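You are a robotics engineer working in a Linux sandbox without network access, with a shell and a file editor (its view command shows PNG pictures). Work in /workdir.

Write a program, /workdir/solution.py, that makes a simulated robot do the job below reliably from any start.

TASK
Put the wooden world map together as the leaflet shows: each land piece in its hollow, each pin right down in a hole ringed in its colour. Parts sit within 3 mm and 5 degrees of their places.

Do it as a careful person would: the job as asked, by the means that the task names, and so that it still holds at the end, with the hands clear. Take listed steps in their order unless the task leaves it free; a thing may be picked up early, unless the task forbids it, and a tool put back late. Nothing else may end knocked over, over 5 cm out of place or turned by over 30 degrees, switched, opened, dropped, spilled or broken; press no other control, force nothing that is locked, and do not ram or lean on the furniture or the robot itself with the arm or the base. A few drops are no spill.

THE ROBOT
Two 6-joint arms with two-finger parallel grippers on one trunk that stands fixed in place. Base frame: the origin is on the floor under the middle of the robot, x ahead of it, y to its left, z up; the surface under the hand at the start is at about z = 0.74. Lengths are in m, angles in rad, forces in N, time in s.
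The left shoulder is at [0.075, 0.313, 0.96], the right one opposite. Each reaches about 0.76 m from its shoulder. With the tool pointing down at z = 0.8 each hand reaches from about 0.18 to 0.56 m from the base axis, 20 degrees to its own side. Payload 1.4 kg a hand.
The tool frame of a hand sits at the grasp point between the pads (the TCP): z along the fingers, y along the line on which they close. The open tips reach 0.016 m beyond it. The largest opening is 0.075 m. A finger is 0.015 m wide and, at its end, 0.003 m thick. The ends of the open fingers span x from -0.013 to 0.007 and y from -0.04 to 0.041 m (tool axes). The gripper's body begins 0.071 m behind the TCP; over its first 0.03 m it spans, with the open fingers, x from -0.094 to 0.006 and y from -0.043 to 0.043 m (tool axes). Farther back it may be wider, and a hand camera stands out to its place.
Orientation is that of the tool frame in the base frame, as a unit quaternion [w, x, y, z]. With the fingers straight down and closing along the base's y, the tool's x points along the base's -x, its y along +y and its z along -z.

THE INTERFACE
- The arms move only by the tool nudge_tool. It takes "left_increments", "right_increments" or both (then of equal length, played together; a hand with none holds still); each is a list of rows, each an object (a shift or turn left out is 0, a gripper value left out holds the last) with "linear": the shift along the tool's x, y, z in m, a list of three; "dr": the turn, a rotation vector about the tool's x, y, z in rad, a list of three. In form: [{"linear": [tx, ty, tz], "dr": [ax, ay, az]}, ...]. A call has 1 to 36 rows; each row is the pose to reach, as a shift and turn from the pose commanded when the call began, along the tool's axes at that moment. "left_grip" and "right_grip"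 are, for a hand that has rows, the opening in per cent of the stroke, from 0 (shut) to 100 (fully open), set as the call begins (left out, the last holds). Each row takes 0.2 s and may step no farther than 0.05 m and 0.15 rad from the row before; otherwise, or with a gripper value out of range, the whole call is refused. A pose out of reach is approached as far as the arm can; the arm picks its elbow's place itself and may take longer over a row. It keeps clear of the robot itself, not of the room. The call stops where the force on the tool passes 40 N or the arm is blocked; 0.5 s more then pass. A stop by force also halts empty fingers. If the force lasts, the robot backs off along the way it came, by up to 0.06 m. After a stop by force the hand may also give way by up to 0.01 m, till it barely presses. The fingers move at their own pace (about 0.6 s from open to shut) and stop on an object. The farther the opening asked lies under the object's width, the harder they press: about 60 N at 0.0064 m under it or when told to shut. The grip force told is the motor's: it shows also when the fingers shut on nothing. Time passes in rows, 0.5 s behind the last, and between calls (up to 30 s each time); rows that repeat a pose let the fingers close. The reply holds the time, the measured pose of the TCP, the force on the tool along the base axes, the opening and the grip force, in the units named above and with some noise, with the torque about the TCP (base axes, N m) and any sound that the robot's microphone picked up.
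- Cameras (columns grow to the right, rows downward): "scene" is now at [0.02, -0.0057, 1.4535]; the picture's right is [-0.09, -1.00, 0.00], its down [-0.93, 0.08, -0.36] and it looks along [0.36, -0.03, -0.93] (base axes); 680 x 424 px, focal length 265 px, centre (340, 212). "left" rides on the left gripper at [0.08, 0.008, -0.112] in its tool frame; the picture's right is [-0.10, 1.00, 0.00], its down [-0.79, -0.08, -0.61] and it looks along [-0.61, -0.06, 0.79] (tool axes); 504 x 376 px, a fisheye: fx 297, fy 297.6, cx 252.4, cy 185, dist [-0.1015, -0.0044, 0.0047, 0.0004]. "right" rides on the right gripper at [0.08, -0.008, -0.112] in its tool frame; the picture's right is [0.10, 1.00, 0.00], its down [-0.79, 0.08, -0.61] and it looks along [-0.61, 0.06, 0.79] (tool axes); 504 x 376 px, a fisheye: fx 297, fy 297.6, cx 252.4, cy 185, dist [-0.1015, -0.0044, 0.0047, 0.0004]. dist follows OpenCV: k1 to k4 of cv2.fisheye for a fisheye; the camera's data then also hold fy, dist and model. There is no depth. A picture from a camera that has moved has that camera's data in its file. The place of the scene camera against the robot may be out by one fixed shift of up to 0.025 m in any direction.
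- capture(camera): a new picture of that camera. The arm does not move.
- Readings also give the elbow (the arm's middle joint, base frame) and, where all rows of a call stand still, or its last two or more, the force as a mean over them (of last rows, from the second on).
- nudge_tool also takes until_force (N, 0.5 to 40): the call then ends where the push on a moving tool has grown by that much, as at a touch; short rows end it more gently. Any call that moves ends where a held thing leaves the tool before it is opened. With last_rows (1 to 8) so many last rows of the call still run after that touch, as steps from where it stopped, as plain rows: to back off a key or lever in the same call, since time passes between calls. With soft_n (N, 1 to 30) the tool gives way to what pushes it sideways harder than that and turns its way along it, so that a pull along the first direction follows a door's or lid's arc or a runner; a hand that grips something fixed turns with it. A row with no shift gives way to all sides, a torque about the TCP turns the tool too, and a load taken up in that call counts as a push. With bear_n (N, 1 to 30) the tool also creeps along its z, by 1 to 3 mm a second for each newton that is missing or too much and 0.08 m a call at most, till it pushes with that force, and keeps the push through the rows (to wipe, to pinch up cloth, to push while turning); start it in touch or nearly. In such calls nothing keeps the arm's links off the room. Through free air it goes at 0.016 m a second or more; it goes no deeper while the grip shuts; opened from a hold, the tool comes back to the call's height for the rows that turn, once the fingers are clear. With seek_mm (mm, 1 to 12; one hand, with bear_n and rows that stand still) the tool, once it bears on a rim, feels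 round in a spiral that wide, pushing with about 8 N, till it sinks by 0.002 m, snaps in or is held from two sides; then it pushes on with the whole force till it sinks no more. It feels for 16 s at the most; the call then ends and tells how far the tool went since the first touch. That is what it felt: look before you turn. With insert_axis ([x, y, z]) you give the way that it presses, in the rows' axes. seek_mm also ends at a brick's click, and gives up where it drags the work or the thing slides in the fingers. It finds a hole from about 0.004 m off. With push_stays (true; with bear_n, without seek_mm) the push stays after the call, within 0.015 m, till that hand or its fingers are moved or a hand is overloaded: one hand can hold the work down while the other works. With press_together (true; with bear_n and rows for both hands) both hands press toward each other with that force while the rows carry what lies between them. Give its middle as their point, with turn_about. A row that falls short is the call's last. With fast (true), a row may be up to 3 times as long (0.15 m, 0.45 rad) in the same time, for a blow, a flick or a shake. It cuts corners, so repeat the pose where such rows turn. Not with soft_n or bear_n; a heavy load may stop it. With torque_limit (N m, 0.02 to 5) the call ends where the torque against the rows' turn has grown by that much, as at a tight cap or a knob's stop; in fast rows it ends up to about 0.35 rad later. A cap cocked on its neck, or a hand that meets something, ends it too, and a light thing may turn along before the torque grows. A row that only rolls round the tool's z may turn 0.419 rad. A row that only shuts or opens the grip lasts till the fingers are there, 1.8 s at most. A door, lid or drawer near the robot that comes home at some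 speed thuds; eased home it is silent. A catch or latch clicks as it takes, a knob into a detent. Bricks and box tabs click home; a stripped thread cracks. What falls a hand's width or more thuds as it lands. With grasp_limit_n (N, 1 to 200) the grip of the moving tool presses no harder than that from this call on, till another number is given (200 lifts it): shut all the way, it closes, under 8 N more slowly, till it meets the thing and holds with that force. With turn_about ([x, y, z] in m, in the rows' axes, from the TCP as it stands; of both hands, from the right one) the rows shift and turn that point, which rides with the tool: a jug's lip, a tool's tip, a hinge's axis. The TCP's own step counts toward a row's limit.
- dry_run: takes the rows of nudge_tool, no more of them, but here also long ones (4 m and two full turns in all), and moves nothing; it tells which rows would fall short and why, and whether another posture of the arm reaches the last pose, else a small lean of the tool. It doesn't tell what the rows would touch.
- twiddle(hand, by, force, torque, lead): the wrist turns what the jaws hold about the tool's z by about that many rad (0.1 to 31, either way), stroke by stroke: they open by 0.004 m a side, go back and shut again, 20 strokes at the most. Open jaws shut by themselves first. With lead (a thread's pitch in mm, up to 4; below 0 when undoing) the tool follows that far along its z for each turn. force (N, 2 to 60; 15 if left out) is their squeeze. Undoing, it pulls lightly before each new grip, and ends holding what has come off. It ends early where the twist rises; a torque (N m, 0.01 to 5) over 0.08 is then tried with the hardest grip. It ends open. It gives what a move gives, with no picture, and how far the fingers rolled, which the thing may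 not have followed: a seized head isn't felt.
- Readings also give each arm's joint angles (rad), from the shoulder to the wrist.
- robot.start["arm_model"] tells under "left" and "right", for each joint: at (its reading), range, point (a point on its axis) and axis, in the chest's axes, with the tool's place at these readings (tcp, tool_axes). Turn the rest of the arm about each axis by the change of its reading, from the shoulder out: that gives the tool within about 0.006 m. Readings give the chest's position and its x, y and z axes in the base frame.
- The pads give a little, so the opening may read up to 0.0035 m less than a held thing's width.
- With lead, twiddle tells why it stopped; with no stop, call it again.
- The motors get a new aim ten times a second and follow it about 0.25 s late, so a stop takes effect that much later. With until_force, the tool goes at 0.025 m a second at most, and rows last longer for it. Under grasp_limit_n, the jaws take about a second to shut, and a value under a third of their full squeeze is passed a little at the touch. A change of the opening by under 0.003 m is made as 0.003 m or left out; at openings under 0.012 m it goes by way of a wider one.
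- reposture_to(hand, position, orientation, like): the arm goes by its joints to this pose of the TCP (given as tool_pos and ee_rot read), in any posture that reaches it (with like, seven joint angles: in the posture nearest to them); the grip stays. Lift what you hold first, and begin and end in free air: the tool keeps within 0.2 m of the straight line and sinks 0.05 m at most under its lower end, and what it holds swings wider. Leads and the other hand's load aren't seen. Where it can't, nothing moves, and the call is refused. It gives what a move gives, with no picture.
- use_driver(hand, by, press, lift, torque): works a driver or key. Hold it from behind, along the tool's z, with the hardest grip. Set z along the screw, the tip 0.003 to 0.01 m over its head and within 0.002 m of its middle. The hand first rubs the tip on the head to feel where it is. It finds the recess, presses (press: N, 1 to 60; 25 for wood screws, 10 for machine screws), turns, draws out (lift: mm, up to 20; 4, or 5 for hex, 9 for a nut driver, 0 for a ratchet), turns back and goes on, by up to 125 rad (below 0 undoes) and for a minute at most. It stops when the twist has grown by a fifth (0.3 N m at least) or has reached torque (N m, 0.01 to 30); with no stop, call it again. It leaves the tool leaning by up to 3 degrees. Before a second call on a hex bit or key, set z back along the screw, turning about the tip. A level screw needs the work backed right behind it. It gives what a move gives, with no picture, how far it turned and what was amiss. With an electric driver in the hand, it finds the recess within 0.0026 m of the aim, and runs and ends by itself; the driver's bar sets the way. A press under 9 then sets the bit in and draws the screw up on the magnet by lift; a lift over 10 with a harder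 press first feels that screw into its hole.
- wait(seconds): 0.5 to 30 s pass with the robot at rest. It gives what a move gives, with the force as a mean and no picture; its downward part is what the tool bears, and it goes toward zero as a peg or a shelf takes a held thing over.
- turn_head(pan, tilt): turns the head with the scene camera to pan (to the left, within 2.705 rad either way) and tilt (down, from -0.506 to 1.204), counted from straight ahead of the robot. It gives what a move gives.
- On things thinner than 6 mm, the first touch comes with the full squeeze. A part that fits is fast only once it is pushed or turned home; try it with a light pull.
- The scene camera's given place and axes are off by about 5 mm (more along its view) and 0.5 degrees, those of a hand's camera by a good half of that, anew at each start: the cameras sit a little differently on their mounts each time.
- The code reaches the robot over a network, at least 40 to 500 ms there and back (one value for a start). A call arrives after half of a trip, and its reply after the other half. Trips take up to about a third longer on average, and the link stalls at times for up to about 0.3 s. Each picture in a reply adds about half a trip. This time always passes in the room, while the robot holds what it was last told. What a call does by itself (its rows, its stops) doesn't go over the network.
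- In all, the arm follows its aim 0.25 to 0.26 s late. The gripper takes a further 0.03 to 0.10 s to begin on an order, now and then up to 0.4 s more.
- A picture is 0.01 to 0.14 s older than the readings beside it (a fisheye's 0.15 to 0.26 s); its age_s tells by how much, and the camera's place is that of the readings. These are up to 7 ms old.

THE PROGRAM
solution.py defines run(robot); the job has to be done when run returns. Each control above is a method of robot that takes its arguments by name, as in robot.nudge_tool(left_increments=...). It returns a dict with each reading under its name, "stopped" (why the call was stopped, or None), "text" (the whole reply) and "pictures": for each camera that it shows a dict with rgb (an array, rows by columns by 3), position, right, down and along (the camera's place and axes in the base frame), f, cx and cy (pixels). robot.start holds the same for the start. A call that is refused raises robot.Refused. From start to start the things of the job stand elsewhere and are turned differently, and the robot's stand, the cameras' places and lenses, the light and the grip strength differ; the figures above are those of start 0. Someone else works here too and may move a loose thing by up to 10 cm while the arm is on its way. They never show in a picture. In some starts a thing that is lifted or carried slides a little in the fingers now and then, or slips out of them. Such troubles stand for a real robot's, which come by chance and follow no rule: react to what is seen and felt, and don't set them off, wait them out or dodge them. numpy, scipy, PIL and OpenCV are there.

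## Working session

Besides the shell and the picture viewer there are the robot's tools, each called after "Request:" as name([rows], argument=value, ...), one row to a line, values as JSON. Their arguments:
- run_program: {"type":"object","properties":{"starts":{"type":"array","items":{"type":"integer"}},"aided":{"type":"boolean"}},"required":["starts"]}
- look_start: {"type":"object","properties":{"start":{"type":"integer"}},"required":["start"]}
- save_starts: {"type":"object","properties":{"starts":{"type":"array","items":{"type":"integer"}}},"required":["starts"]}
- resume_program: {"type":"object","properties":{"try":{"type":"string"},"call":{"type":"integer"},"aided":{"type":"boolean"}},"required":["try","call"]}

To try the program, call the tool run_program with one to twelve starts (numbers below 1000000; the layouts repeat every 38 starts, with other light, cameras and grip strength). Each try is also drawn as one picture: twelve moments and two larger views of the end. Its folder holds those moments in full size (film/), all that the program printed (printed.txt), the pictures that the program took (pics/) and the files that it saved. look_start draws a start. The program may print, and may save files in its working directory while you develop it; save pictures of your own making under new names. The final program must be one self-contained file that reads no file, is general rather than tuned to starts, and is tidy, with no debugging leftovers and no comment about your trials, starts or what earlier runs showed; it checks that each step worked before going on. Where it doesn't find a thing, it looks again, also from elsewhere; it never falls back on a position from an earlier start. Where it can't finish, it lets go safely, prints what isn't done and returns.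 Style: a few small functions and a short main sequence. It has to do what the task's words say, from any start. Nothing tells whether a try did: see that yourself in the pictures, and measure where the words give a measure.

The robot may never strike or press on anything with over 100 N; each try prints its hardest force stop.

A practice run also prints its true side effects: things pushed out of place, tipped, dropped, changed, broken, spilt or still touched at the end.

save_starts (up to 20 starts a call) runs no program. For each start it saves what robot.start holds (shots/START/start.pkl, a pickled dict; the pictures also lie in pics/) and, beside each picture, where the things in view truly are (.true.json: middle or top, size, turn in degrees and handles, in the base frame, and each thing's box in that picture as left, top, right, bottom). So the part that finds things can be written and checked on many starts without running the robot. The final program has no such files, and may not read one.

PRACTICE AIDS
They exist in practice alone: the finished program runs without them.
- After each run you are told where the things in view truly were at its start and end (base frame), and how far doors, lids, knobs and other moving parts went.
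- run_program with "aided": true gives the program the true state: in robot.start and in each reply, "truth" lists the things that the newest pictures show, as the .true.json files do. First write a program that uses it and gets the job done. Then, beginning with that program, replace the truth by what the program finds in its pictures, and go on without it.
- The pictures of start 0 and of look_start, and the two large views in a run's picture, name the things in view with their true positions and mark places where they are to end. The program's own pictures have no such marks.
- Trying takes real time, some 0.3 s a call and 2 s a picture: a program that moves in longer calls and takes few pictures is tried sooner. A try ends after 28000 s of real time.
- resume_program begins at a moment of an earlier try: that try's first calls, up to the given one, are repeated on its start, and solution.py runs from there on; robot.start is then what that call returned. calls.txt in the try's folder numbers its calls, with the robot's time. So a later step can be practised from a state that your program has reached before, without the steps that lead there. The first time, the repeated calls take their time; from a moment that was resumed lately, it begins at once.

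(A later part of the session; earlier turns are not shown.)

Request:
run_program(starts=[571,574,577,580,583,586,589,592,595,598,601,605])

```text
start 571: the program ran to its end; ended at 1430 s after 568 calls; force stops 0; side effects: none; picture: runs/043_start571/film.png
truly, at the start (base frame, m): map board middle [0.382, -0.115, 0.749], turned -96.0 degrees; north america piece middle [0.374, 0.226, 0.756], turned -100.0 degrees; south america piece middle [0.497, 0.358, 0.747], turned -55.0 degrees; greenland piece middle [0.47, 0.168, 0.747], turned 130.0 degrees; africa piece middle [0.42, -0.442, 0.756], turned -77.0 degrees; europe piece middle [0.488, -0.606, 0.747], turned 161.0 degrees; asia piece middle [0.252, -0.447, 0.756], turned -88.0 degrees; australia piece middle [0.534, -0.442, 0.747], turned 180.0 degrees; blue map pin middle [0.556, 0.234, 0.761], turned -62.0 degrees; green map pin middle [0.573, 0.202, 0.761], turned -62.0 degrees; red map pin middle [0.59, 0.171, 0.761], turned -62.0 degrees; yellow map pin middle [0.607, 0.139, 0.761], turned -62.0 degrees; blue map pin middle [0.587, 0.251, 0.761], turned -62.0 degrees; green map pin middle [0.604, 0.219, 0.761], turned -62.0 degrees; red map pin middle [0.621, 0.188, 0.761], turned -62.0 degrees; yellow map pin middle [0.639, 0.156, 0.761], turned -62.0 degrees
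truly, at the end (base frame, m): map board middle [0.382, -0.115, 0.749], turned -96.0 degrees; north america piece middle [0.436, 0.019, 0.77], turned -97.0 degrees; south america piece middle [0.34, -0.035, 0.761], turned -96.0 degrees; greenland piece middle [0.471, -0.065, 0.761], turned -96.0 degrees; africa piece middle [0.363, -0.126, 0.77], turned -96.0 degrees; europe piece middle [0.438, -0.143, 0.761], turned -96.0 degrees; asia piece middle [0.41, -0.239, 0.77], turned -96.0 degrees; australia piece middle [0.31, -0.26, 0.761], turned -96.0 degrees; blue map pin middle [0.428, -0.01, 0.771], turned 125.0 degrees; green map pin middle [0.353, -0.037, 0.771], turned 3.0 degrees; red map pin middle [0.433, 0.021, 0.771], turned -89.0 degrees; yellow map pin middle [0.337, -0.133, 0.771], turned -107.0 degrees; blue map pin middle [0.311, -0.26, 0.771], turned -126.0 degrees; green map pin middle [0.395, -0.24, 0.771], turned -116.0 degrees; red map pin middle [0.438, -0.157, 0.771], turned -96.0 degrees; yellow map pin middle [0.393, -0.201, 0.771], turned -107.0 degrees
The map is complete.

start 574: the program ran to its end; ended at 2675 s after 1053 calls; force stops 0; side effects: none; picture: runs/043_start574/film.png
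truly, at the start (base frame, m): map board middle [0.342, 0.015, 0.749], turned -83.0 degrees; north america piece middle [0.247, 0.386, 0.756], turned -68.0 degrees; south america piece middle [0.358, 0.515, 0.747], turned 19.0 degrees; greenland piece middle [0.503, 0.236, 0.747], turned 168.0 degrees; africa piece middle [0.56, -0.172, 0.756], turned -171.0 degrees; europe piece middle [0.55, -0.363, 0.747], turned 93.0 degrees; asia piece middle [0.348, -0.351, 0.756], turned -112.0 degrees; australia piece middle [0.647, -0.328, 0.747], turned -39.0 degrees; blue map pin middle [0.467, 0.454, 0.761], turned -90.0 degrees; green map pin middle [0.466, 0.418, 0.761], turned -90.0 degrees; red map pin middle [0.466, 0.382, 0.761], turned -90.0 degrees; yellow map pin middle [0.466, 0.346, 0.761], turned -90.0 degrees; blue map pin middle [0.503, 0.453, 0.761], turned -90.0 degrees; green map pin middle [0.502, 0.417, 0.761], turned -90.0 degrees; red map pin middle [0.502, 0.381, 0.761], turned -90.0 degrees; yellow map pin middle [0.502, 0.345, 0.761], turned -90.0 degrees
truly, at the end (base frame, m): map board middle [0.342, 0.015, 0.749], turned -83.0 degrees; north america piece middle [0.364, 0.158, 0.77], turned -83.0 degrees; south america piece middle [0.282, 0.084, 0.761], turned -83.0 degrees; greenland piece middle [0.417, 0.085, 0.761], turned -83.0 degrees; africa piece middle [0.326, 0.0, 0.77], turned -82.0 degrees; europe piece middle [0.402, 0.001, 0.761], turned -82.0 degrees; asia piece middle [0.397, -0.097, 0.77], turned -83.0 degrees; australia piece middle [0.305, -0.14, 0.761], turned -83.0 degrees; green map pin middle [0.294, 0.085, 0.771], turned -154.0 degrees; red map pin middle [0.36, 0.159, 0.771], turned -133.0 degrees; yellow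 map pin middle [0.302, -0.014, 0.771], turned -153.0 degrees; blue map pin middle [0.362, 0.128, 0.771], turned -144.0 degrees; green map pin middle [0.383, -0.102, 0.771], turned 96.0 degrees; red map pin middle [0.405, -0.013, 0.771], turned -172.0 degrees; yellow map pin middle [0.372, -0.065, 0.771], turned 167.0 degrees
Not done: the blue pin of Australia

start 577: the program ran to its end; ended at 1445 s after 607 calls; force stops 0; side effects: none; picture: runs/043_start577/film.png
truly, at the start (base frame, m): map board middle [0.374, -0.057, 0.749], turned -94.0 degrees; north america piece middle [0.311, 0.27, 0.756], turned -92.0 degrees; south america piece middle [0.435, 0.315, 0.747], turned -82.0 degrees; greenland piece middle [0.46, 0.23, 0.747], turned -18.0 degrees; africa piece middle [0.44, -0.436, 0.756], turned 77.0 degrees; europe piece middle [0.306, -0.572, 0.747], turned 14.0 degrees; asia piece middle [0.259, -0.423, 0.756], turned -101.0 degrees; australia piece middle [0.564, -0.355, 0.747], turned 0.0 degrees; blue map pin middle [0.566, 0.309, 0.761], turned -103.0 degrees; green map pin middle [0.558, 0.274, 0.761], turned -103.0 degrees; red map pin middle [0.55, 0.239, 0.761], turned -103.0 degrees; yellow map pin middle [0.542, 0.204, 0.761], turned -103.0 degrees; blue map pin middle [0.601, 0.301, 0.761], turned -103.0 degrees; green map pin middle [0.593, 0.266, 0.761], turned -103.0 degrees; red map pin middle [0.585, 0.231, 0.761], turned -103.0 degrees; yellow map pin middle [0.627, 0.199, 0.746], turned -94.0 degrees
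truly, at the end (base frame, m): map board middle [0.374, -0.057, 0.749], turned -94.0 degrees; north america piece middle [0.424, 0.078, 0.77], turned -94.0 degrees; south america piece middle [0.329, 0.023, 0.761], turned -94.0 degrees; greenland piece middle [0.462, -0.002, 0.761], turned -95.0 degrees; africa piece middle [0.355, -0.069, 0.77], turned -94.0 degrees; europe piece middle [0.431, -0.083, 0.761], turned -95.0 degrees; asia piece middle [0.407, -0.18, 0.77], turned -94.0 degrees; australia piece middle [0.307, -0.203, 0.761], turned -94.0 degrees; blue map pin middle [0.308, -0.203, 0.771], turned -166.0 degrees; green map pin middle [0.392, -0.182, 0.771], turned -155.0 degrees; red map pin middle [0.431, -0.097, 0.771], turned -144.0 degrees; yellow map pin middle [0.389, -0.143, 0.771], turned -145.0 degrees; blue map pin middle [0.417, 0.049, 0.771], turned -135.0 degrees; green map pin middle [0.342, 0.022, 0.771], turned -144.0 degrees; red map pin middle [0.421, 0.08, 0.771], turned -25.0 degrees; yellow map pin middle [0.329, -0.078, 0.771], turned 48.0 degrees
The map is complete.

start 580: the program ran to its end; ended at 1353 s after 525 calls; force stops 0; side effects: none; picture: runs/043_start580/film.png
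truly, at the start (base frame, m): map board middle [0.336, -0.155, 0.749], turned -91.0 degrees; north america piece middle [0.214, 0.189, 0.756], turned -101.0 degrees; south america piece middle [0.296, 0.328, 0.747], turned 86.0 degrees; greenland piece middle [0.333, 0.187, 0.747], turned -55.0 degrees; africa piece middle [0.436, -0.459, 0.756], turned -69.0 degrees; europe piece middle [0.325, -0.635, 0.747], turned -177.0 degrees; asia piece middle [0.196, -0.543, 0.756], turned -86.0 degrees; australia piece middle [0.558, -0.549, 0.747], turned 101.0 degrees; blue map pin middle [0.459, 0.259, 0.761], turned -99.0 degrees; green map pin middle [0.454, 0.223, 0.761], turned -99.0 degrees; red map pin middle [0.448, 0.188, 0.761], turned -99.0 degrees; yellow map pin middle [0.443, 0.152, 0.761], turned -99.0 degrees; blue map pin middle [0.495, 0.253, 0.761], turned -99.0 degrees; green map pin middle [0.489, 0.218, 0.761], turned -99.0 degrees; red map pin middle [0.484, 0.182, 0.761], turned -99.0 degrees; yellow map pin middle [0.478, 0.147, 0.761], turned -99.0 degrees
truly, at the end (base frame, m): map board middle [0.336, -0.155, 0.749], turned -91.0 degrees; north america piece middle [0.378, -0.017, 0.77], turned -91.0 degrees; south america piece middle [0.287, -0.079, 0.761], turned -91.0 degrees; greenland piece middle [0.42, -0.096, 0.761], turned -90.0 degrees; africa piece middle [0.317, -0.167, 0.77], turned -90.0 degrees; europe piece middle [0.393, -0.179, 0.761], turned -91.0 degrees; asia piece middle [0.375, -0.276, 0.77], turned -91.0 degrees; australia piece middle [0.277, -0.305, 0.761], turned -91.0 degrees; blue map pin middle [0.278, -0.305, 0.771], turned -161.0 degrees; green map pin middle [0.36, -0.279, 0.771], turned -151.0 degrees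; red map pin middle [0.394, -0.193, 0.771], turned -131.0 degrees; yellow map pin middle [0.355, -0.24, 0.771], turned -171.0 degrees; blue map pin middle [0.372, -0.046, 0.771], turned 149.0 degrees; green map pin middle [0.3, -0.079, 0.771], turned 179.0 degrees; red map pin middle [0.374, -0.015, 0.771], turned -101.0 degrees; yellow map pin middle [0.292, -0.178, 0.771], turned -141.0 degrees
The map is complete.

start 583: the program ran to its end; ended at 1575 s after 721 calls; force stops 1, the hardest at 81 N; side effects: none; picture: runs/043_start583/film.png
truly, at the start (base frame, m): map board middle [0.379, -0.119, 0.749], turned -89.0 degrees; north america piece middle [0.247, 0.201, 0.756], turned -78.0 degrees; south america piece middle [0.429, 0.387, 0.747], turned 17.0 degrees; greenland piece middle [0.383, 0.198, 0.747], turned 93.0 degrees; africa piece middle [0.44, -0.448, 0.756], turned -86.0 degrees; europe piece middle [0.486, -0.566, 0.747], turned 65.0 degrees; asia piece middle [0.283, -0.477, 0.756], turned -78.0 degrees; australia piece middle [0.59, -0.33, 0.747], turned 66.0 degrees; blue map pin middle [0.459, 0.293, 0.761], turned -83.0 degrees; green map pin middle [0.463, 0.257, 0.761], turned -83.0 degrees; red map pin middle [0.468, 0.221, 0.761], turned -83.0 degrees; yellow map pin middle [0.472, 0.186, 0.761], turned -83.0 degrees; blue map pin middle [0.495, 0.297, 0.761], turned -83.0 degrees; green map pin middle [0.499, 0.262, 0.761], turned -83.0 degrees; red map pin middle [0.503, 0.226, 0.761], turned -83.0 degrees; yellow map pin middle [0.508, 0.19, 0.761], turned -83.0 degrees
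truly, at the end (base frame, m): map board middle [0.379, -0.119, 0.749], turned -89.0 degrees; north america piece middle [0.415, 0.021, 0.77], turned -89.0 degrees; south america piece middle [0.327, -0.044, 0.761], turned -88.0 degrees; greenland piece middle [0.46, -0.057, 0.761], turned -89.0 degrees; africa piece middle [0.36, -0.132, 0.77], turned -89.0 degrees; europe piece middle [0.438, -0.14, 0.761], turned -89.0 degrees; asia piece middle [0.423, -0.236, 0.77], turned -89.0 degrees; australia piece middle [0.327, -0.271, 0.761], turned -89.0 degrees; blue map pin middle [0.41, -0.009, 0.771], turned -85.0 degrees; green map pin middle [0.339, -0.044, 0.771], turned -169.0 degrees; red map pin middle [0.411, 0.023, 0.771], turned -59.0 degrees; yellow map pin middle [0.335, -0.144, 0.771], turned -129.0 degrees; blue map pin middle [0.328, -0.272, 0.771], turned -139.0 degrees; green map pin middle [0.408, -0.24, 0.771], turned -138.0 degrees; yellow map pin middle [0.401, -0.201, 0.771], turned -129.0 degrees
The map is complete.

start 586: the program ran to its end; ended at 1382 s after 588 calls; force stops 0; side effects: none; picture: runs/043_start586/film.png
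truly, at the start (base frame, m): map board middle [0.312, -0.049, 0.749], turned -91.0 degrees; north america piece middle [0.199, 0.3, 0.756], turned -81.0 degrees; south america piece middle [0.424, 0.457, 0.747], turned -86.0 degrees; greenland piece middle [0.374, 0.228, 0.747], turned 24.0 degrees; africa piece middle [0.373, -0.349, 0.756], turned -80.0 degrees; europe piece middle [0.463, -0.472, 0.747], turned -38.0 degrees; asia piece middle [0.227, -0.419, 0.756], turned -94.0 degrees; australia piece middle [0.562, -0.356, 0.747], turned 51.0 degrees; blue map pin middle [0.475, 0.377, 0.761], turned -91.0 degrees; green map pin middle [0.474, 0.341, 0.761], turned -91.0 degrees; red map pin middle [0.473, 0.305, 0.761], turned -91.0 degrees; yellow map pin middle [0.472, 0.269, 0.761], turned -91.0 degrees; blue map pin middle [0.511, 0.376, 0.761], turned -91.0 degrees; green map pin middle [0.51, 0.34, 0.761], turned -91.0 degrees; red map pin middle [0.509, 0.304, 0.761], turned -91.0 degrees; yellow map pin middle [0.508, 0.268, 0.761], turned -91.0 degrees
truly, at the end (base frame, m): map board middle [0.312, -0.049, 0.749], turned -91.0 degrees; north america piece middle [0.353, 0.089, 0.77], turned -91.0 degrees; south america piece middle [0.262, 0.027, 0.761], turned -91.0 degrees; greenland piece middle [0.396, 0.01, 0.761], turned -91.0 degrees; africa piece middle [0.293, -0.061, 0.77], turned -91.0 degrees; europe piece middle [0.369, -0.072, 0.761], turned -91.0 degrees; asia piece middle [0.35, -0.169, 0.77], turned -90.0 degrees; australia piece middle [0.253, -0.198, 0.761], turned -92.0 degrees; blue map pin middle [0.347, 0.059, 0.771], turned 167.0 degrees; green map pin middle [0.275, 0.027, 0.771], turned -169.0 degrees; red map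 pin middle [0.35, 0.091, 0.771], turned -124.0 degrees; yellow map pin middle [0.268, -0.072, 0.771], turned 153.0 degrees; blue map pin middle [0.254, -0.199, 0.771], turned -173.0 degrees; green map pin middle [0.336, -0.172, 0.771], turned -161.0 degrees; yellow map pin middle [0.33, -0.133, 0.771], turned 109.0 degrees
The map is complete.

start 589: the program ran to its end; ended at 1354 s after 648 calls; force stops 1, the hardest at 40 N; side effects: none; picture: runs/043_start589/film.png
truly, at the start (base frame, m): map board middle [0.316, -0.112, 0.749], turned -93.0 degrees; north america piece middle [0.265, 0.241, 0.756], turned -86.0 degrees; south america piece middle [0.42, 0.315, 0.747], turned -109.0 degrees; greenland piece middle [0.51, 0.084, 0.747], turned 15.0 degrees; africa piece middle [0.378, -0.428, 0.756], turned -97.0 degrees; europe piece middle [0.369, -0.579, 0.747], turned 131.0 degrees; asia piece middle [0.242, -0.466, 0.756], turned -97.0 degrees; australia piece middle [0.499, -0.436, 0.747], turned -24.0 degrees; blue map pin middle [0.564, 0.258, 0.761], turned -91.0 degrees; green map pin middle [0.563, 0.222, 0.761], turned -91.0 degrees; red map pin middle [0.563, 0.186, 0.761], turned -91.0 degrees; yellow map pin middle [0.563, 0.15, 0.761], turned -91.0 degrees; blue map pin middle [0.6, 0.257, 0.761], turned -91.0 degrees; green map pin middle [0.599, 0.221, 0.761], turned -91.0 degrees; red map pin middle [0.599, 0.185, 0.761], turned -91.0 degrees; yellow map pin middle [0.599, 0.149, 0.761], turned -91.0 degrees
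truly, at the end (base frame, m): map board middle [0.316, -0.112, 0.749], turned -93.0 degrees; north america piece middle [0.364, 0.023, 0.77], turned -93.0 degrees; south america piece middle [0.271, -0.034, 0.761], turned -93.0 degrees; greenland piece middle [0.402, -0.058, 0.761], turned -93.0 degrees; africa piece middle [0.297, -0.125, 0.77], turned -93.0 degrees; europe piece middle [0.373, -0.139, 0.761], turned -93.0 degrees; asia piece middle [0.35, -0.235, 0.77], turned -93.0 degrees; australia piece middle [0.251, -0.26, 0.761], turned -93.0 degrees; blue map pin middle [0.357, -0.007, 0.771], turned -33.0 degrees; green map pin middle [0.284, -0.035, 0.771], turned -44.0 degrees; red map pin middle [0.361, 0.025, 0.771], turned -13.0 degrees; yellow map pin middle [0.271, -0.134, 0.771], turned -136.0 degrees; blue map pin middle [0.252, -0.261, 0.771], turned -153.0 degrees; green map pin middle [0.335, -0.237, 0.771], turned -143.0 degrees; yellow map pin middle [0.331, -0.198, 0.771], turned -134.0 degrees
The map is complete.

start 592: the program ran to its end; ended at 1262 s after 576 calls; force stops 0; side effects: none; picture: runs/043_start592/film.png
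truly, at the start (base frame, m): map board middle [0.311, -0.039, 0.749], turned -92.0 degrees; north america piece middle [0.226, 0.319, 0.756], turned -99.0 degrees; south america piece middle [0.293, 0.461, 0.747], turned 78.0 degrees; greenland piece middle [0.362, 0.283, 0.747], turned 159.0 degrees; africa piece middle [0.375, -0.361, 0.756], turned -81.0 degrees; europe piece middle [0.494, -0.54, 0.747], turned 105.0 degrees; asia piece middle [0.23, -0.451, 0.756], turned -88.0 degrees; australia piece middle [0.581, -0.34, 0.747], turned -102.0 degrees; blue map pin middle [0.465, 0.347, 0.761], turned -100.0 degrees; green map pin middle [0.459, 0.312, 0.761], turned -100.0 degrees; red map pin middle [0.453, 0.276, 0.761], turned -100.0 degrees; yellow map pin middle [0.407, 0.261, 0.746], turned -32.0 degrees; blue map pin middle [0.5, 0.341, 0.761], turned -100.0 degrees; green map pin middle [0.495, 0.306, 0.761], turned -100.0 degrees; red map pin middle [0.489, 0.27, 0.761], turned -100.0 degrees; yellow map pin middle [0.483, 0.235, 0.761], turned -100.0 degrees
truly, at the end (base frame, m): map board middle [0.312, -0.039, 0.749], turned -92.0 degrees; north america piece middle [0.356, 0.098, 0.77], turned -92.0 degrees; south america piece middle [0.263, 0.038, 0.761], turned -92.0 degrees; greenland piece middle [0.396, 0.018, 0.761], turned -92.0 degrees; africa piece middle [0.293, -0.052, 0.77], turned -92.0 degrees; europe piece middle [0.369, -0.064, 0.761], turned -92.0 degrees; asia piece middle [0.347, -0.16, 0.77], turned -92.0 degrees; australia piece middle [0.25, -0.187, 0.761], turned -91.0 degrees; blue map pin middle [0.25, -0.187, 0.771], turned 179.0 degrees; green map pin middle [0.332, -0.163, 0.771], turned -163.0 degrees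; yellow map pin middle [0.267, -0.062, 0.771], turned -162.0 degrees; blue map pin middle [0.35, 0.068, 0.771], turned -153.0 degrees; green map pin middle [0.276, 0.037, 0.771], turned -153.0 degrees; red map pin middle [0.353, 0.099, 0.771], turned -133.0 degrees; yellow map pin middle [0.328, -0.124, 0.771], turned 107.0 degrees
The map is complete.

start 595: the program ran to its end; ended at 1487 s after 606 calls; force stops 1, the hardest at 52 N; side effects: none; picture: runs/043_start595/film.png
truly, at the start (base frame, m): map board middle [0.342, -0.15, 0.749], turned -91.0 degrees; north america piece middle [0.315, 0.185, 0.756], turned -100.0 degrees; south america piece middle [0.39, 0.341, 0.747], turned -103.0 degrees; greenland piece middle [0.565, 0.063, 0.747], turned 125.0 degrees; africa piece middle [0.446, -0.465, 0.756], turned -100.0 degrees; europe piece middle [0.451, -0.655, 0.747], turned -50.0 degrees; asia piece middle [0.28, -0.506, 0.756], turned -101.0 degrees; australia piece middle [0.586, -0.457, 0.747], turned -119.0 degrees; blue map pin middle [0.551, 0.285, 0.761], turned -83.0 degrees; green map pin middle [0.555, 0.25, 0.761], turned -83.0 degrees; red map pin middle [0.559, 0.214, 0.761], turned -83.0 degrees; yellow map pin middle [0.563, 0.178, 0.761], turned -83.0 degrees; blue map pin middle [0.587, 0.29, 0.761], turned -83.0 degrees; green map pin middle [0.591, 0.254, 0.761], turned -83.0 degrees; red map pin middle [0.595, 0.218, 0.761], turned -83.0 degrees; pin holder middle [0.575, 0.234, 0.749], turned -83.0 degrees
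truly, at the end (base frame, m): map board middle [0.342, -0.15, 0.749], turned -91.0 degrees; north america piece middle [0.383, -0.012, 0.77], turned -91.0 degrees; south america piece middle [0.293, -0.073, 0.761], turned -91.0 degrees; greenland piece middle [0.426, -0.09, 0.761], turned -91.0 degrees; africa piece middle [0.323, -0.162, 0.77], turned -91.0 degrees; europe piece middle [0.4, -0.173, 0.761], turned -91.0 degrees; asia piece middle [0.381, -0.27, 0.77], turned -91.0 degrees; australia piece middle [0.284, -0.3, 0.761], turned -91.0 degrees; blue map pin middle [0.378, -0.042, 0.771], turned -131.0 degrees; green map pin middle [0.306, -0.073, 0.771], turned 138.0 degrees; red map pin middle [0.38, -0.011, 0.771], turned 157.0 degrees; yellow map pin middle [0.297, -0.172, 0.771], turned -132.0 degrees; blue map pin middle [0.285, -0.3, 0.771], turned -151.0 degrees; green map pin middle [0.366, -0.273, 0.771], turned -141.0 degrees; red map pin middle [0.401, -0.187, 0.771], turned -122.0 degrees; yellow map pin middle [0.361, -0.234, 0.771], turned -132.0 degrees
The map is complete.

start 598: the program ran to its end; ended at 1205 s after 549 calls; force stops 0; side effects: none; picture: runs/043_start598/film.png
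truly, at the start (base frame, m): map board middle [0.34, -0.14, 0.749], turned -86.0 degrees; north america piece middle [0.212, 0.192, 0.756], turned -80.0 degrees; south america piece middle [0.334, 0.279, 0.747], turned -122.0 degrees; greenland piece middle [0.357, 0.143, 0.747], turned 112.0 degrees; africa piece middle [0.435, -0.444, 0.756], turned -78.0 degrees; europe piece middle [0.505, -0.608, 0.747], turned 106.0 degrees; asia piece middle [0.27, -0.53, 0.756], turned -86.0 degrees; australia piece middle [0.604, -0.413, 0.747], turned 166.0 degrees; blue map pin middle [0.454, 0.272, 0.761], turned -92.0 degrees; green map pin middle [0.453, 0.236, 0.761], turned -92.0 degrees; red map pin middle [0.451, 0.2, 0.761], turned -92.0 degrees; yellow map pin middle [0.45, 0.164, 0.761], turned -92.0 degrees; blue map pin middle [0.49, 0.271, 0.761], turned -92.0 degrees; green map pin middle [0.489, 0.235, 0.761], turned -92.0 degrees; red map pin middle [0.487, 0.199, 0.761], turned -92.0 degrees; yellow map pin middle [0.486, 0.163, 0.761], turned -92.0 degrees
truly, at the end (base frame, m): map board middle [0.34, -0.14, 0.749], turned -86.0 degrees; north america piece middle [0.372, 0.001, 0.77], turned -87.0 degrees; south america piece middle [0.286, -0.068, 0.761], turned -86.0 degrees; greenland piece middle [0.42, -0.075, 0.761], turned -87.0 degrees; africa piece middle [0.323, -0.153, 0.77], turned -86.0 degrees; europe piece middle [0.4, -0.159, 0.761], turned -86.0 degrees; asia piece middle [0.388, -0.256, 0.77], turned -86.0 degrees; australia piece middle [0.294, -0.293, 0.761], turned -86.0 degrees; blue map pin middle [0.369, -0.029, 0.771], turned -136.0 degrees; green map pin middle [0.299, -0.067, 0.771], turned -146.0 degrees; red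 map pin middle [0.368, 0.002, 0.771], turned -117.0 degrees; yellow map pin middle [0.298, -0.165, 0.771], turned -137.0 degrees; blue map pin middle [0.295, -0.294, 0.771], turned -156.0 degrees; green map pin middle [0.374, -0.26, 0.771], turned -146.0 degrees; red map pin middle [0.403, -0.173, 0.771], turned -136.0 degrees; yellow map pin middle [0.365, -0.222, 0.771], turned -136.0 degrees
The map is complete.

start 601: the program ran to its end; ended at 1159 s after 551 calls; force stops 0; side effects: none; picture: runs/043_start601/film.png
truly, at the start (base frame, m): map board middle [0.4, -0.031, 0.749], turned -86.0 degrees; north america piece middle [0.263, 0.346, 0.756], turned -70.0 degrees; south america piece middle [0.241, 0.47, 0.747], turned -75.0 degrees; greenland piece middle [0.39, 0.301, 0.747], turned -112.0 degrees; africa piece middle [0.474, -0.325, 0.756], turned -70.0 degrees; europe piece middle [0.568, -0.431, 0.747], turned -163.0 degrees; asia piece middle [0.328, -0.387, 0.756], turned -85.0 degrees; australia piece middle [0.702, -0.263, 0.747], turned -68.0 degrees; blue map pin middle [0.513, 0.384, 0.761], turned -89.0 degrees; green map pin middle [0.513, 0.348, 0.761], turned -89.0 degrees; red map pin middle [0.514, 0.312, 0.761], turned -89.0 degrees; yellow map pin middle [0.514, 0.277, 0.761], turned -89.0 degrees; blue map pin middle [0.549, 0.385, 0.761], turned -89.0 degrees; green map pin middle [0.549, 0.349, 0.761], turned -89.0 degrees; red map pin middle [0.55, 0.313, 0.761], turned -89.0 degrees; yellow map pin middle [0.55, 0.277, 0.761], turned -89.0 degrees
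truly, at the end (base frame, m): map board middle [0.401, -0.031, 0.749], turned -86.0 degrees; north america piece middle [0.43, 0.11, 0.77], turned -86.0 degrees; south america piece middle [0.346, 0.041, 0.761], turned -86.0 degrees; greenland piece middle [0.478, 0.035, 0.761], turned -86.0 degrees; africa piece middle [0.382, -0.045, 0.77], turned -86.0 degrees; europe piece middle [0.46, -0.049, 0.761], turned -85.0 degrees; asia piece middle [0.45, -0.147, 0.77], turned -86.0 degrees; australia piece middle [0.356, -0.185, 0.761], turned -86.0 degrees; blue map pin middle [0.357, -0.186, 0.771], turned -156.0 degrees; green map pin middle [0.358, 0.041, 0.771], turned -148.0 degrees; red map pin middle [0.426, 0.111, 0.771], turned -118.0 degrees; yellow map pin middle [0.358, -0.058, 0.771], turned -135.0 degrees; blue map pin middle [0.427, 0.08, 0.771], turned -77.0 degrees; green map pin middle [0.435, -0.151, 0.771], turned -147.0 degrees; yellow map pin middle [0.427, -0.113, 0.771], turned -134.0 degrees
The map is complete.

start 605: the program ran to its end; ended at 1644 s after 638 calls; force stops 0; side effects: none; picture: runs/043_start605/film.png
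truly, at the start (base frame, m): map board middle [0.296, -0.148, 0.749], turned -95.0 degrees; north america piece middle [0.209, 0.239, 0.756], turned -81.0 degrees; south america piece middle [0.348, 0.318, 0.747], turned 136.0 degrees; greenland piece middle [0.316, 0.158, 0.747], turned -73.0 degrees; africa piece middle [0.352, -0.496, 0.756], turned -98.0 degrees; europe piece middle [0.494, -0.526, 0.747], turned 125.0 degrees; asia piece middle [0.159, -0.497, 0.756], turned -88.0 degrees; australia piece middle [0.46, -0.376, 0.747], turned 97.0 degrees; blue map pin middle [0.449, 0.258, 0.761], turned -97.0 degrees; green map pin middle [0.444, 0.223, 0.761], turned -97.0 degrees; red map pin middle [0.44, 0.187, 0.761], turned -97.0 degrees; yellow map pin middle [0.435, 0.151, 0.761], turned -97.0 degrees; blue map pin middle [0.484, 0.254, 0.761], turned -97.0 degrees; green map pin middle [0.48, 0.218, 0.761], turned -97.0 degrees; red map pin middle [0.475, 0.183, 0.761], turned -97.0 degrees; yellow map pin middle [0.471, 0.147, 0.761], turned -97.0 degrees
truly, at the end (base frame, m): map board middle [0.296, -0.148, 0.749], turned -95.0 degrees; north america piece middle [0.349, -0.014, 0.77], turned -95.0 degrees; south america piece middle [0.253, -0.069, 0.761], turned -95.0 degrees; greenland piece middle [0.384, -0.096, 0.761], turned -95.0 degrees; africa piece middle [0.276, -0.159, 0.77], turned -95.0 degrees; europe piece middle [0.351, -0.176, 0.761], turned -96.0 degrees; asia piece middle [0.325, -0.271, 0.77], turned -95.0 degrees; australia piece middle [0.226, -0.293, 0.761], turned -96.0 degrees; blue map pin middle [0.227, -0.294, 0.771], turned 174.0 degrees; green map pin middle [0.31, -0.273, 0.771], turned -155.0 degrees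; red map pin middle [0.351, -0.19, 0.771], turned -135.0 degrees; yellow map pin middle [0.308, -0.234, 0.771], turned -136.0 degrees; green map pin middle [0.266, -0.07, 0.771], turned -155.0 degrees; yellow map pin middle [0.25, -0.167, 0.771], turned -155.0 degrees
The map is complete.
```

View /workdir/runs/043_start574/film.png

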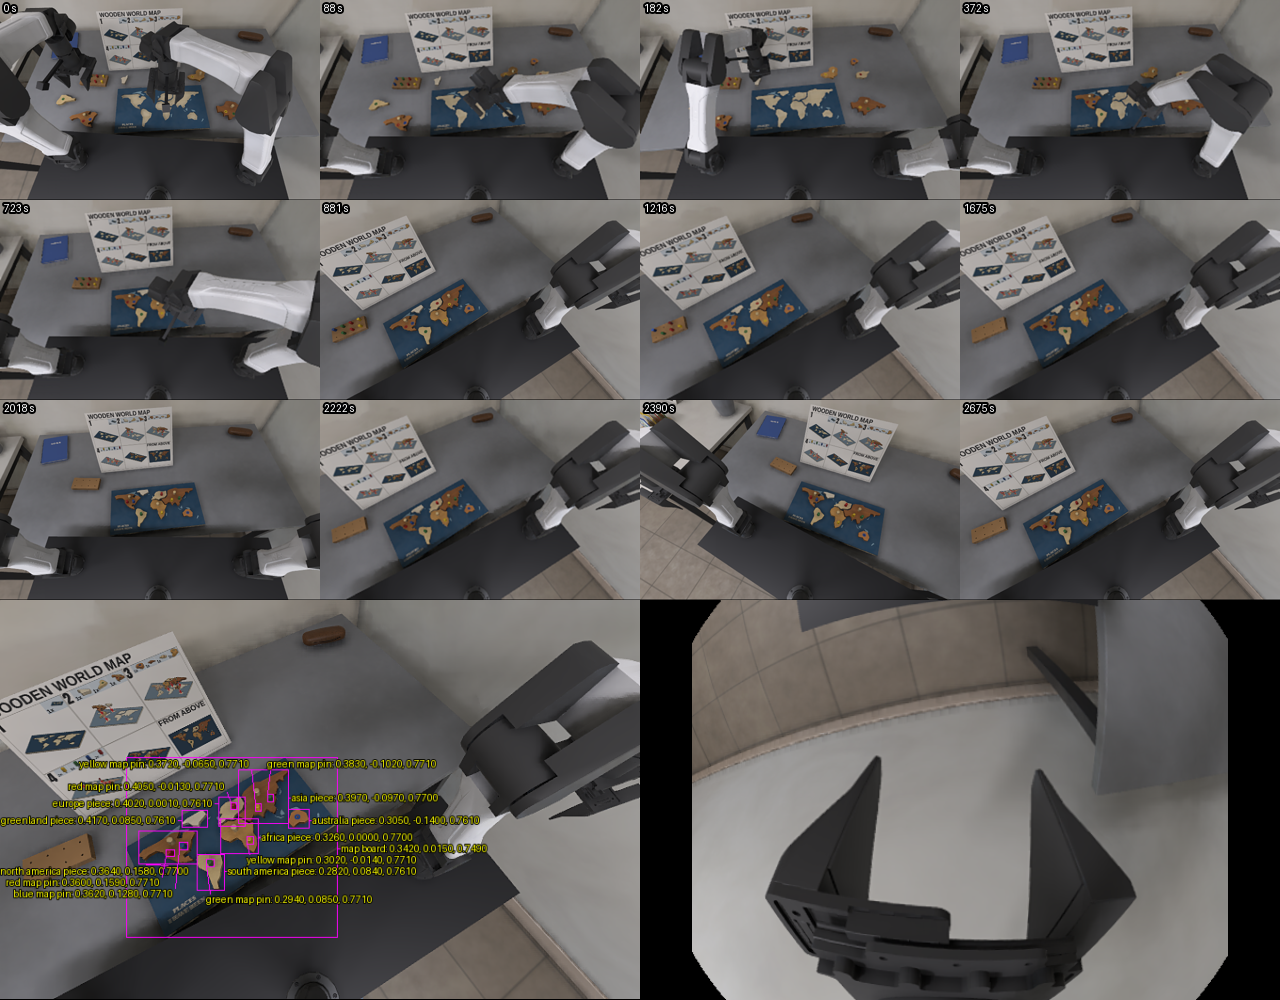

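```bash
cd /workdir; ls runs/043_start574; grep -v "nudge_tool$\|capture$\|dry_run$" runs/043_start574/calls.txt | cut -c1-160 | tr '\n' ';'; echo; for s in 583 589 595; do echo $s; grep -v "nudge_tool$\|capture$\|dry_run$\|turn_head$" runs/043_start$s/calls.txt | cut -c1-160| tr '\n' ';'; done; cat tools/mont.py
```

```text
calls.txt
film
film.png
pics
printed.txt
solution.py
3 13.9 s turn_head;41 115.7 s turn_head;46 133.8 s turn_head;179 421.0 s reposture_to;321 789.9 s turn_head;340 834.8 s turn_head;359 880.6 s turn_head;686 1689.4 s turn_head;705 1735.2 s turn_head;724 1780.9 s turn_head;808 2017.4 s turn_head;827 2062.4 s turn_head;846 2108.5 s turn_head;930 2344.7 s turn_head;949 2389.7 s turn_head;968 2435.7 s turn_head;
583
547 1179.8 s reposture_to;589
151 318.6 s reposture_to;595
573 1401.8 s reposture_to;import sys, cv2, numpy as np
def mont(ims, cols, scale=1.0, labels=None):
    ims=[cv2.resize(i,None,fx=scale,fy=scale,interpolation=cv2.INTER_CUBIC if scale>1 else cv2.INTER_AREA) if scale!=1 else i.copy() for i in ims]
    h=max(i.shape[0] for i in ims); w=max(i.shape[1] for i in ims)
    rows=(len(ims)+cols-1)//cols
    out=np.zeros((rows*h,cols*w,3),np.uint8)
    for k,i in enumerate(ims):
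        if i.ndim==2: i=cv2.cvtColor(i,cv2.COLOR_GRAY2BGR)
        if labels: cv2.putText(i,str(labels[k]),(3,14),cv2.FONT_HERSHEY_SIMPLEX,0.45,(0,255,255),1)
        out[k//cols*h:k//cols*h+i.shape[0],k%cols*w:k%cols*w+i.shape[1]]=i
    return out
if __name__=='__main__':
    out,cols,scale=sys.argv[1],int(sys.argv[2]),float(sys.argv[3])
    fs=sys.argv[4:]
    cv2.imwrite(out,mont([cv2.imread(f) for f in fs],cols,scale,[f[-30:] for f in fs]))
```

```bash
cd /workdir && sed -n '280,322p' runs/043_start574/calls.txt | tr '\n' ';'; ls runs/043_start574/pics | grep png | sort -n | awk -F_ '$1>285 && $1<365' | tr '\n' ' '; python tools/mont.py v/m.png 4 0.9 $(ls runs/043_start574/pics/*.png | awk -F/ '{n=$4+0} n>293 && n<322')
```

```text
280 664.0 s dry_run;281 669.0 s nudge_tool;282 671.0 s nudge_tool;283 671.4 s capture;284 671.9 s dry_run;285 677.4 s nudge_tool;286 679.7 s nudge_tool;287 680.0 s capture;288 681.5 s nudge_tool;289 683.3 s nudge_tool;290 687.0 s nudge_tool;291 693.1 s nudge_tool;292 698.1 s nudge_tool;293 704.4 s nudge_tool;294 704.7 s capture;295 706.8 s nudge_tool;296 709.6 s nudge_tool;297 713.7 s nudge_tool;298 714.0 s capture;299 716.4 s nudge_tool;300 716.7 s capture;301 723.0 s nudge_tool;302 723.4 s capture;303 729.6 s nudge_tool;304 737.9 s nudge_tool;305 738.3 s capture;306 746.5 s nudge_tool;307 751.6 s nudge_tool;308 754.9 s nudge_tool;309 755.2 s capture;310 761.5 s nudge_tool;311 761.9 s capture;312 767.2 s nudge_tool;313 767.5 s capture;314 771.0 s nudge_tool;315 771.3 s capture;316 775.6 s nudge_tool;317 775.9 s capture;318 782.0 s nudge_tool;319 782.3 s capture;320 788.5 s nudge_tool;321 789.9 s turn_head;322 790.1 s capture;286_right.png 289_right.png 292_right.png 294_right.png 296_right.png 298_right.png 304_right.png 307_left.png 309_left.png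 313_left.png 318_left.png 320_left.png 322_left.png 326_left.png 330_left.png 338_right.png 342_right.png 344_right.png 347_right.png 350_left.png 354_right.png 357_right.png 359_right.png 361_right.png 363_right.png 
```

View /workdir/v/m.png

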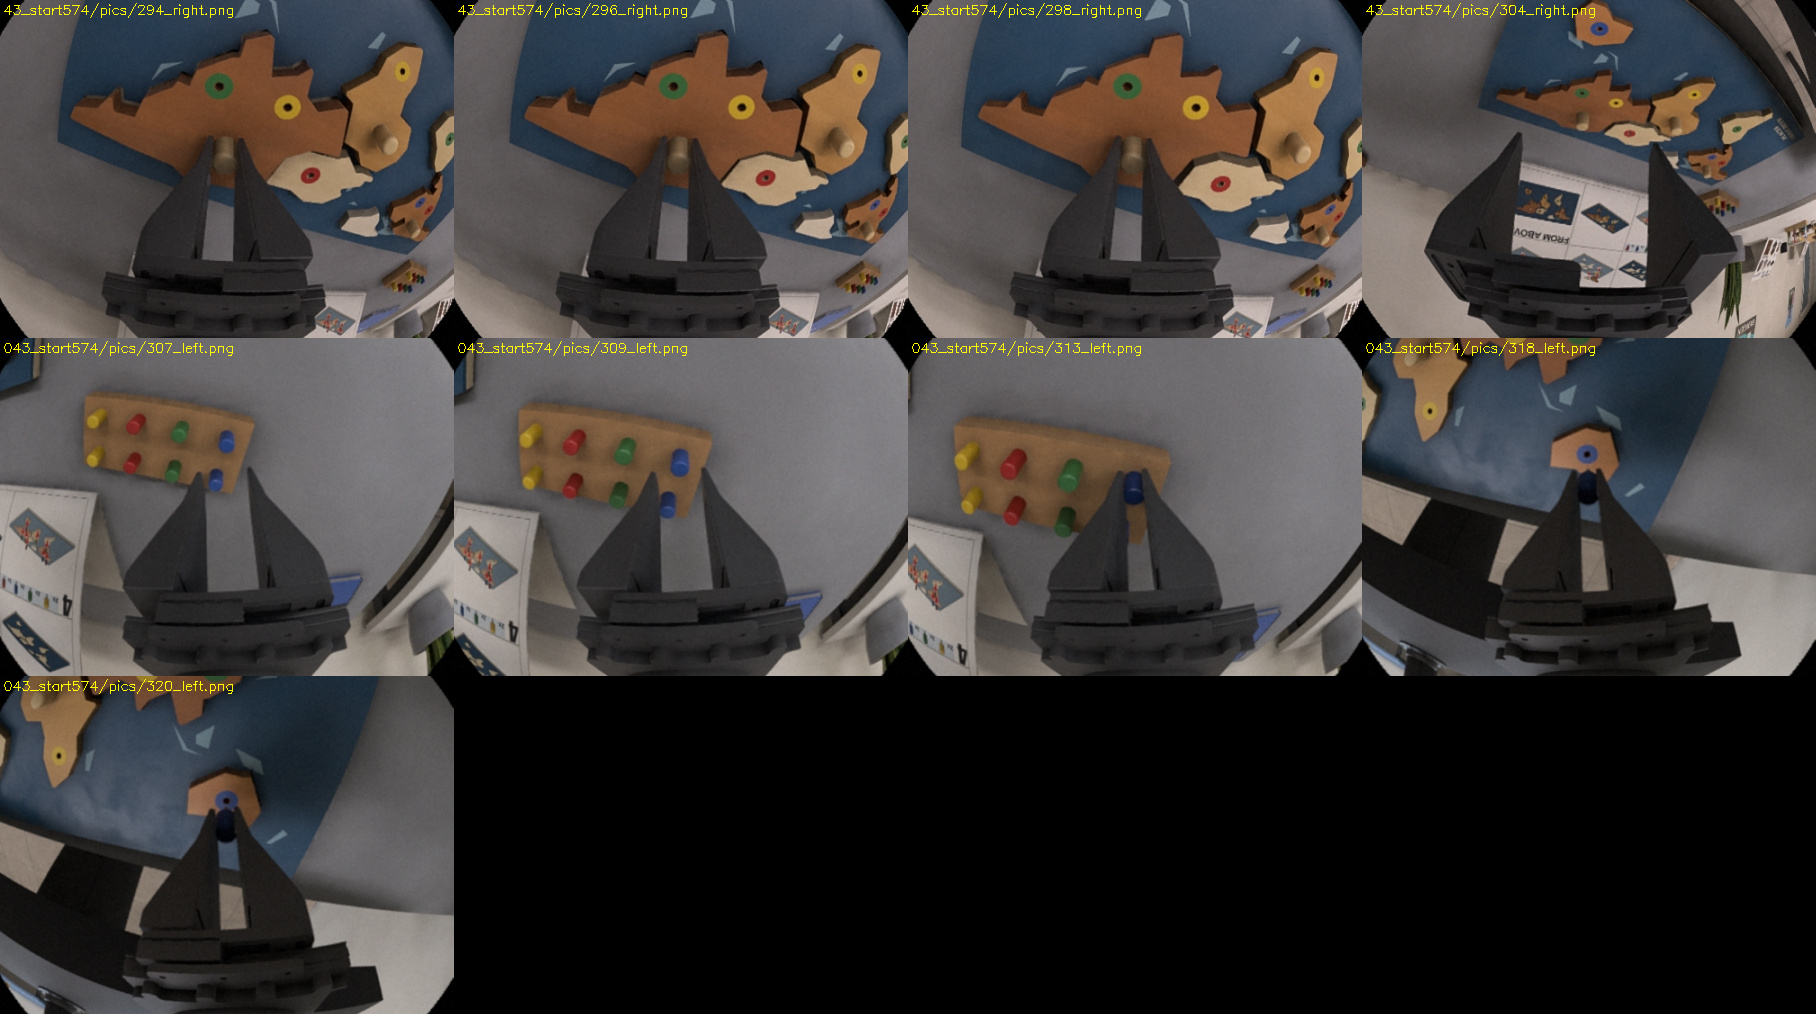

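```bash
cd /workdir && python tools/mont.py v/m.png 5 0.75 $(ls runs/043_start574/pics/*.png | awk -F/ '{n=$4+0} n>321 && n<372')
```

```text
(no output)
```

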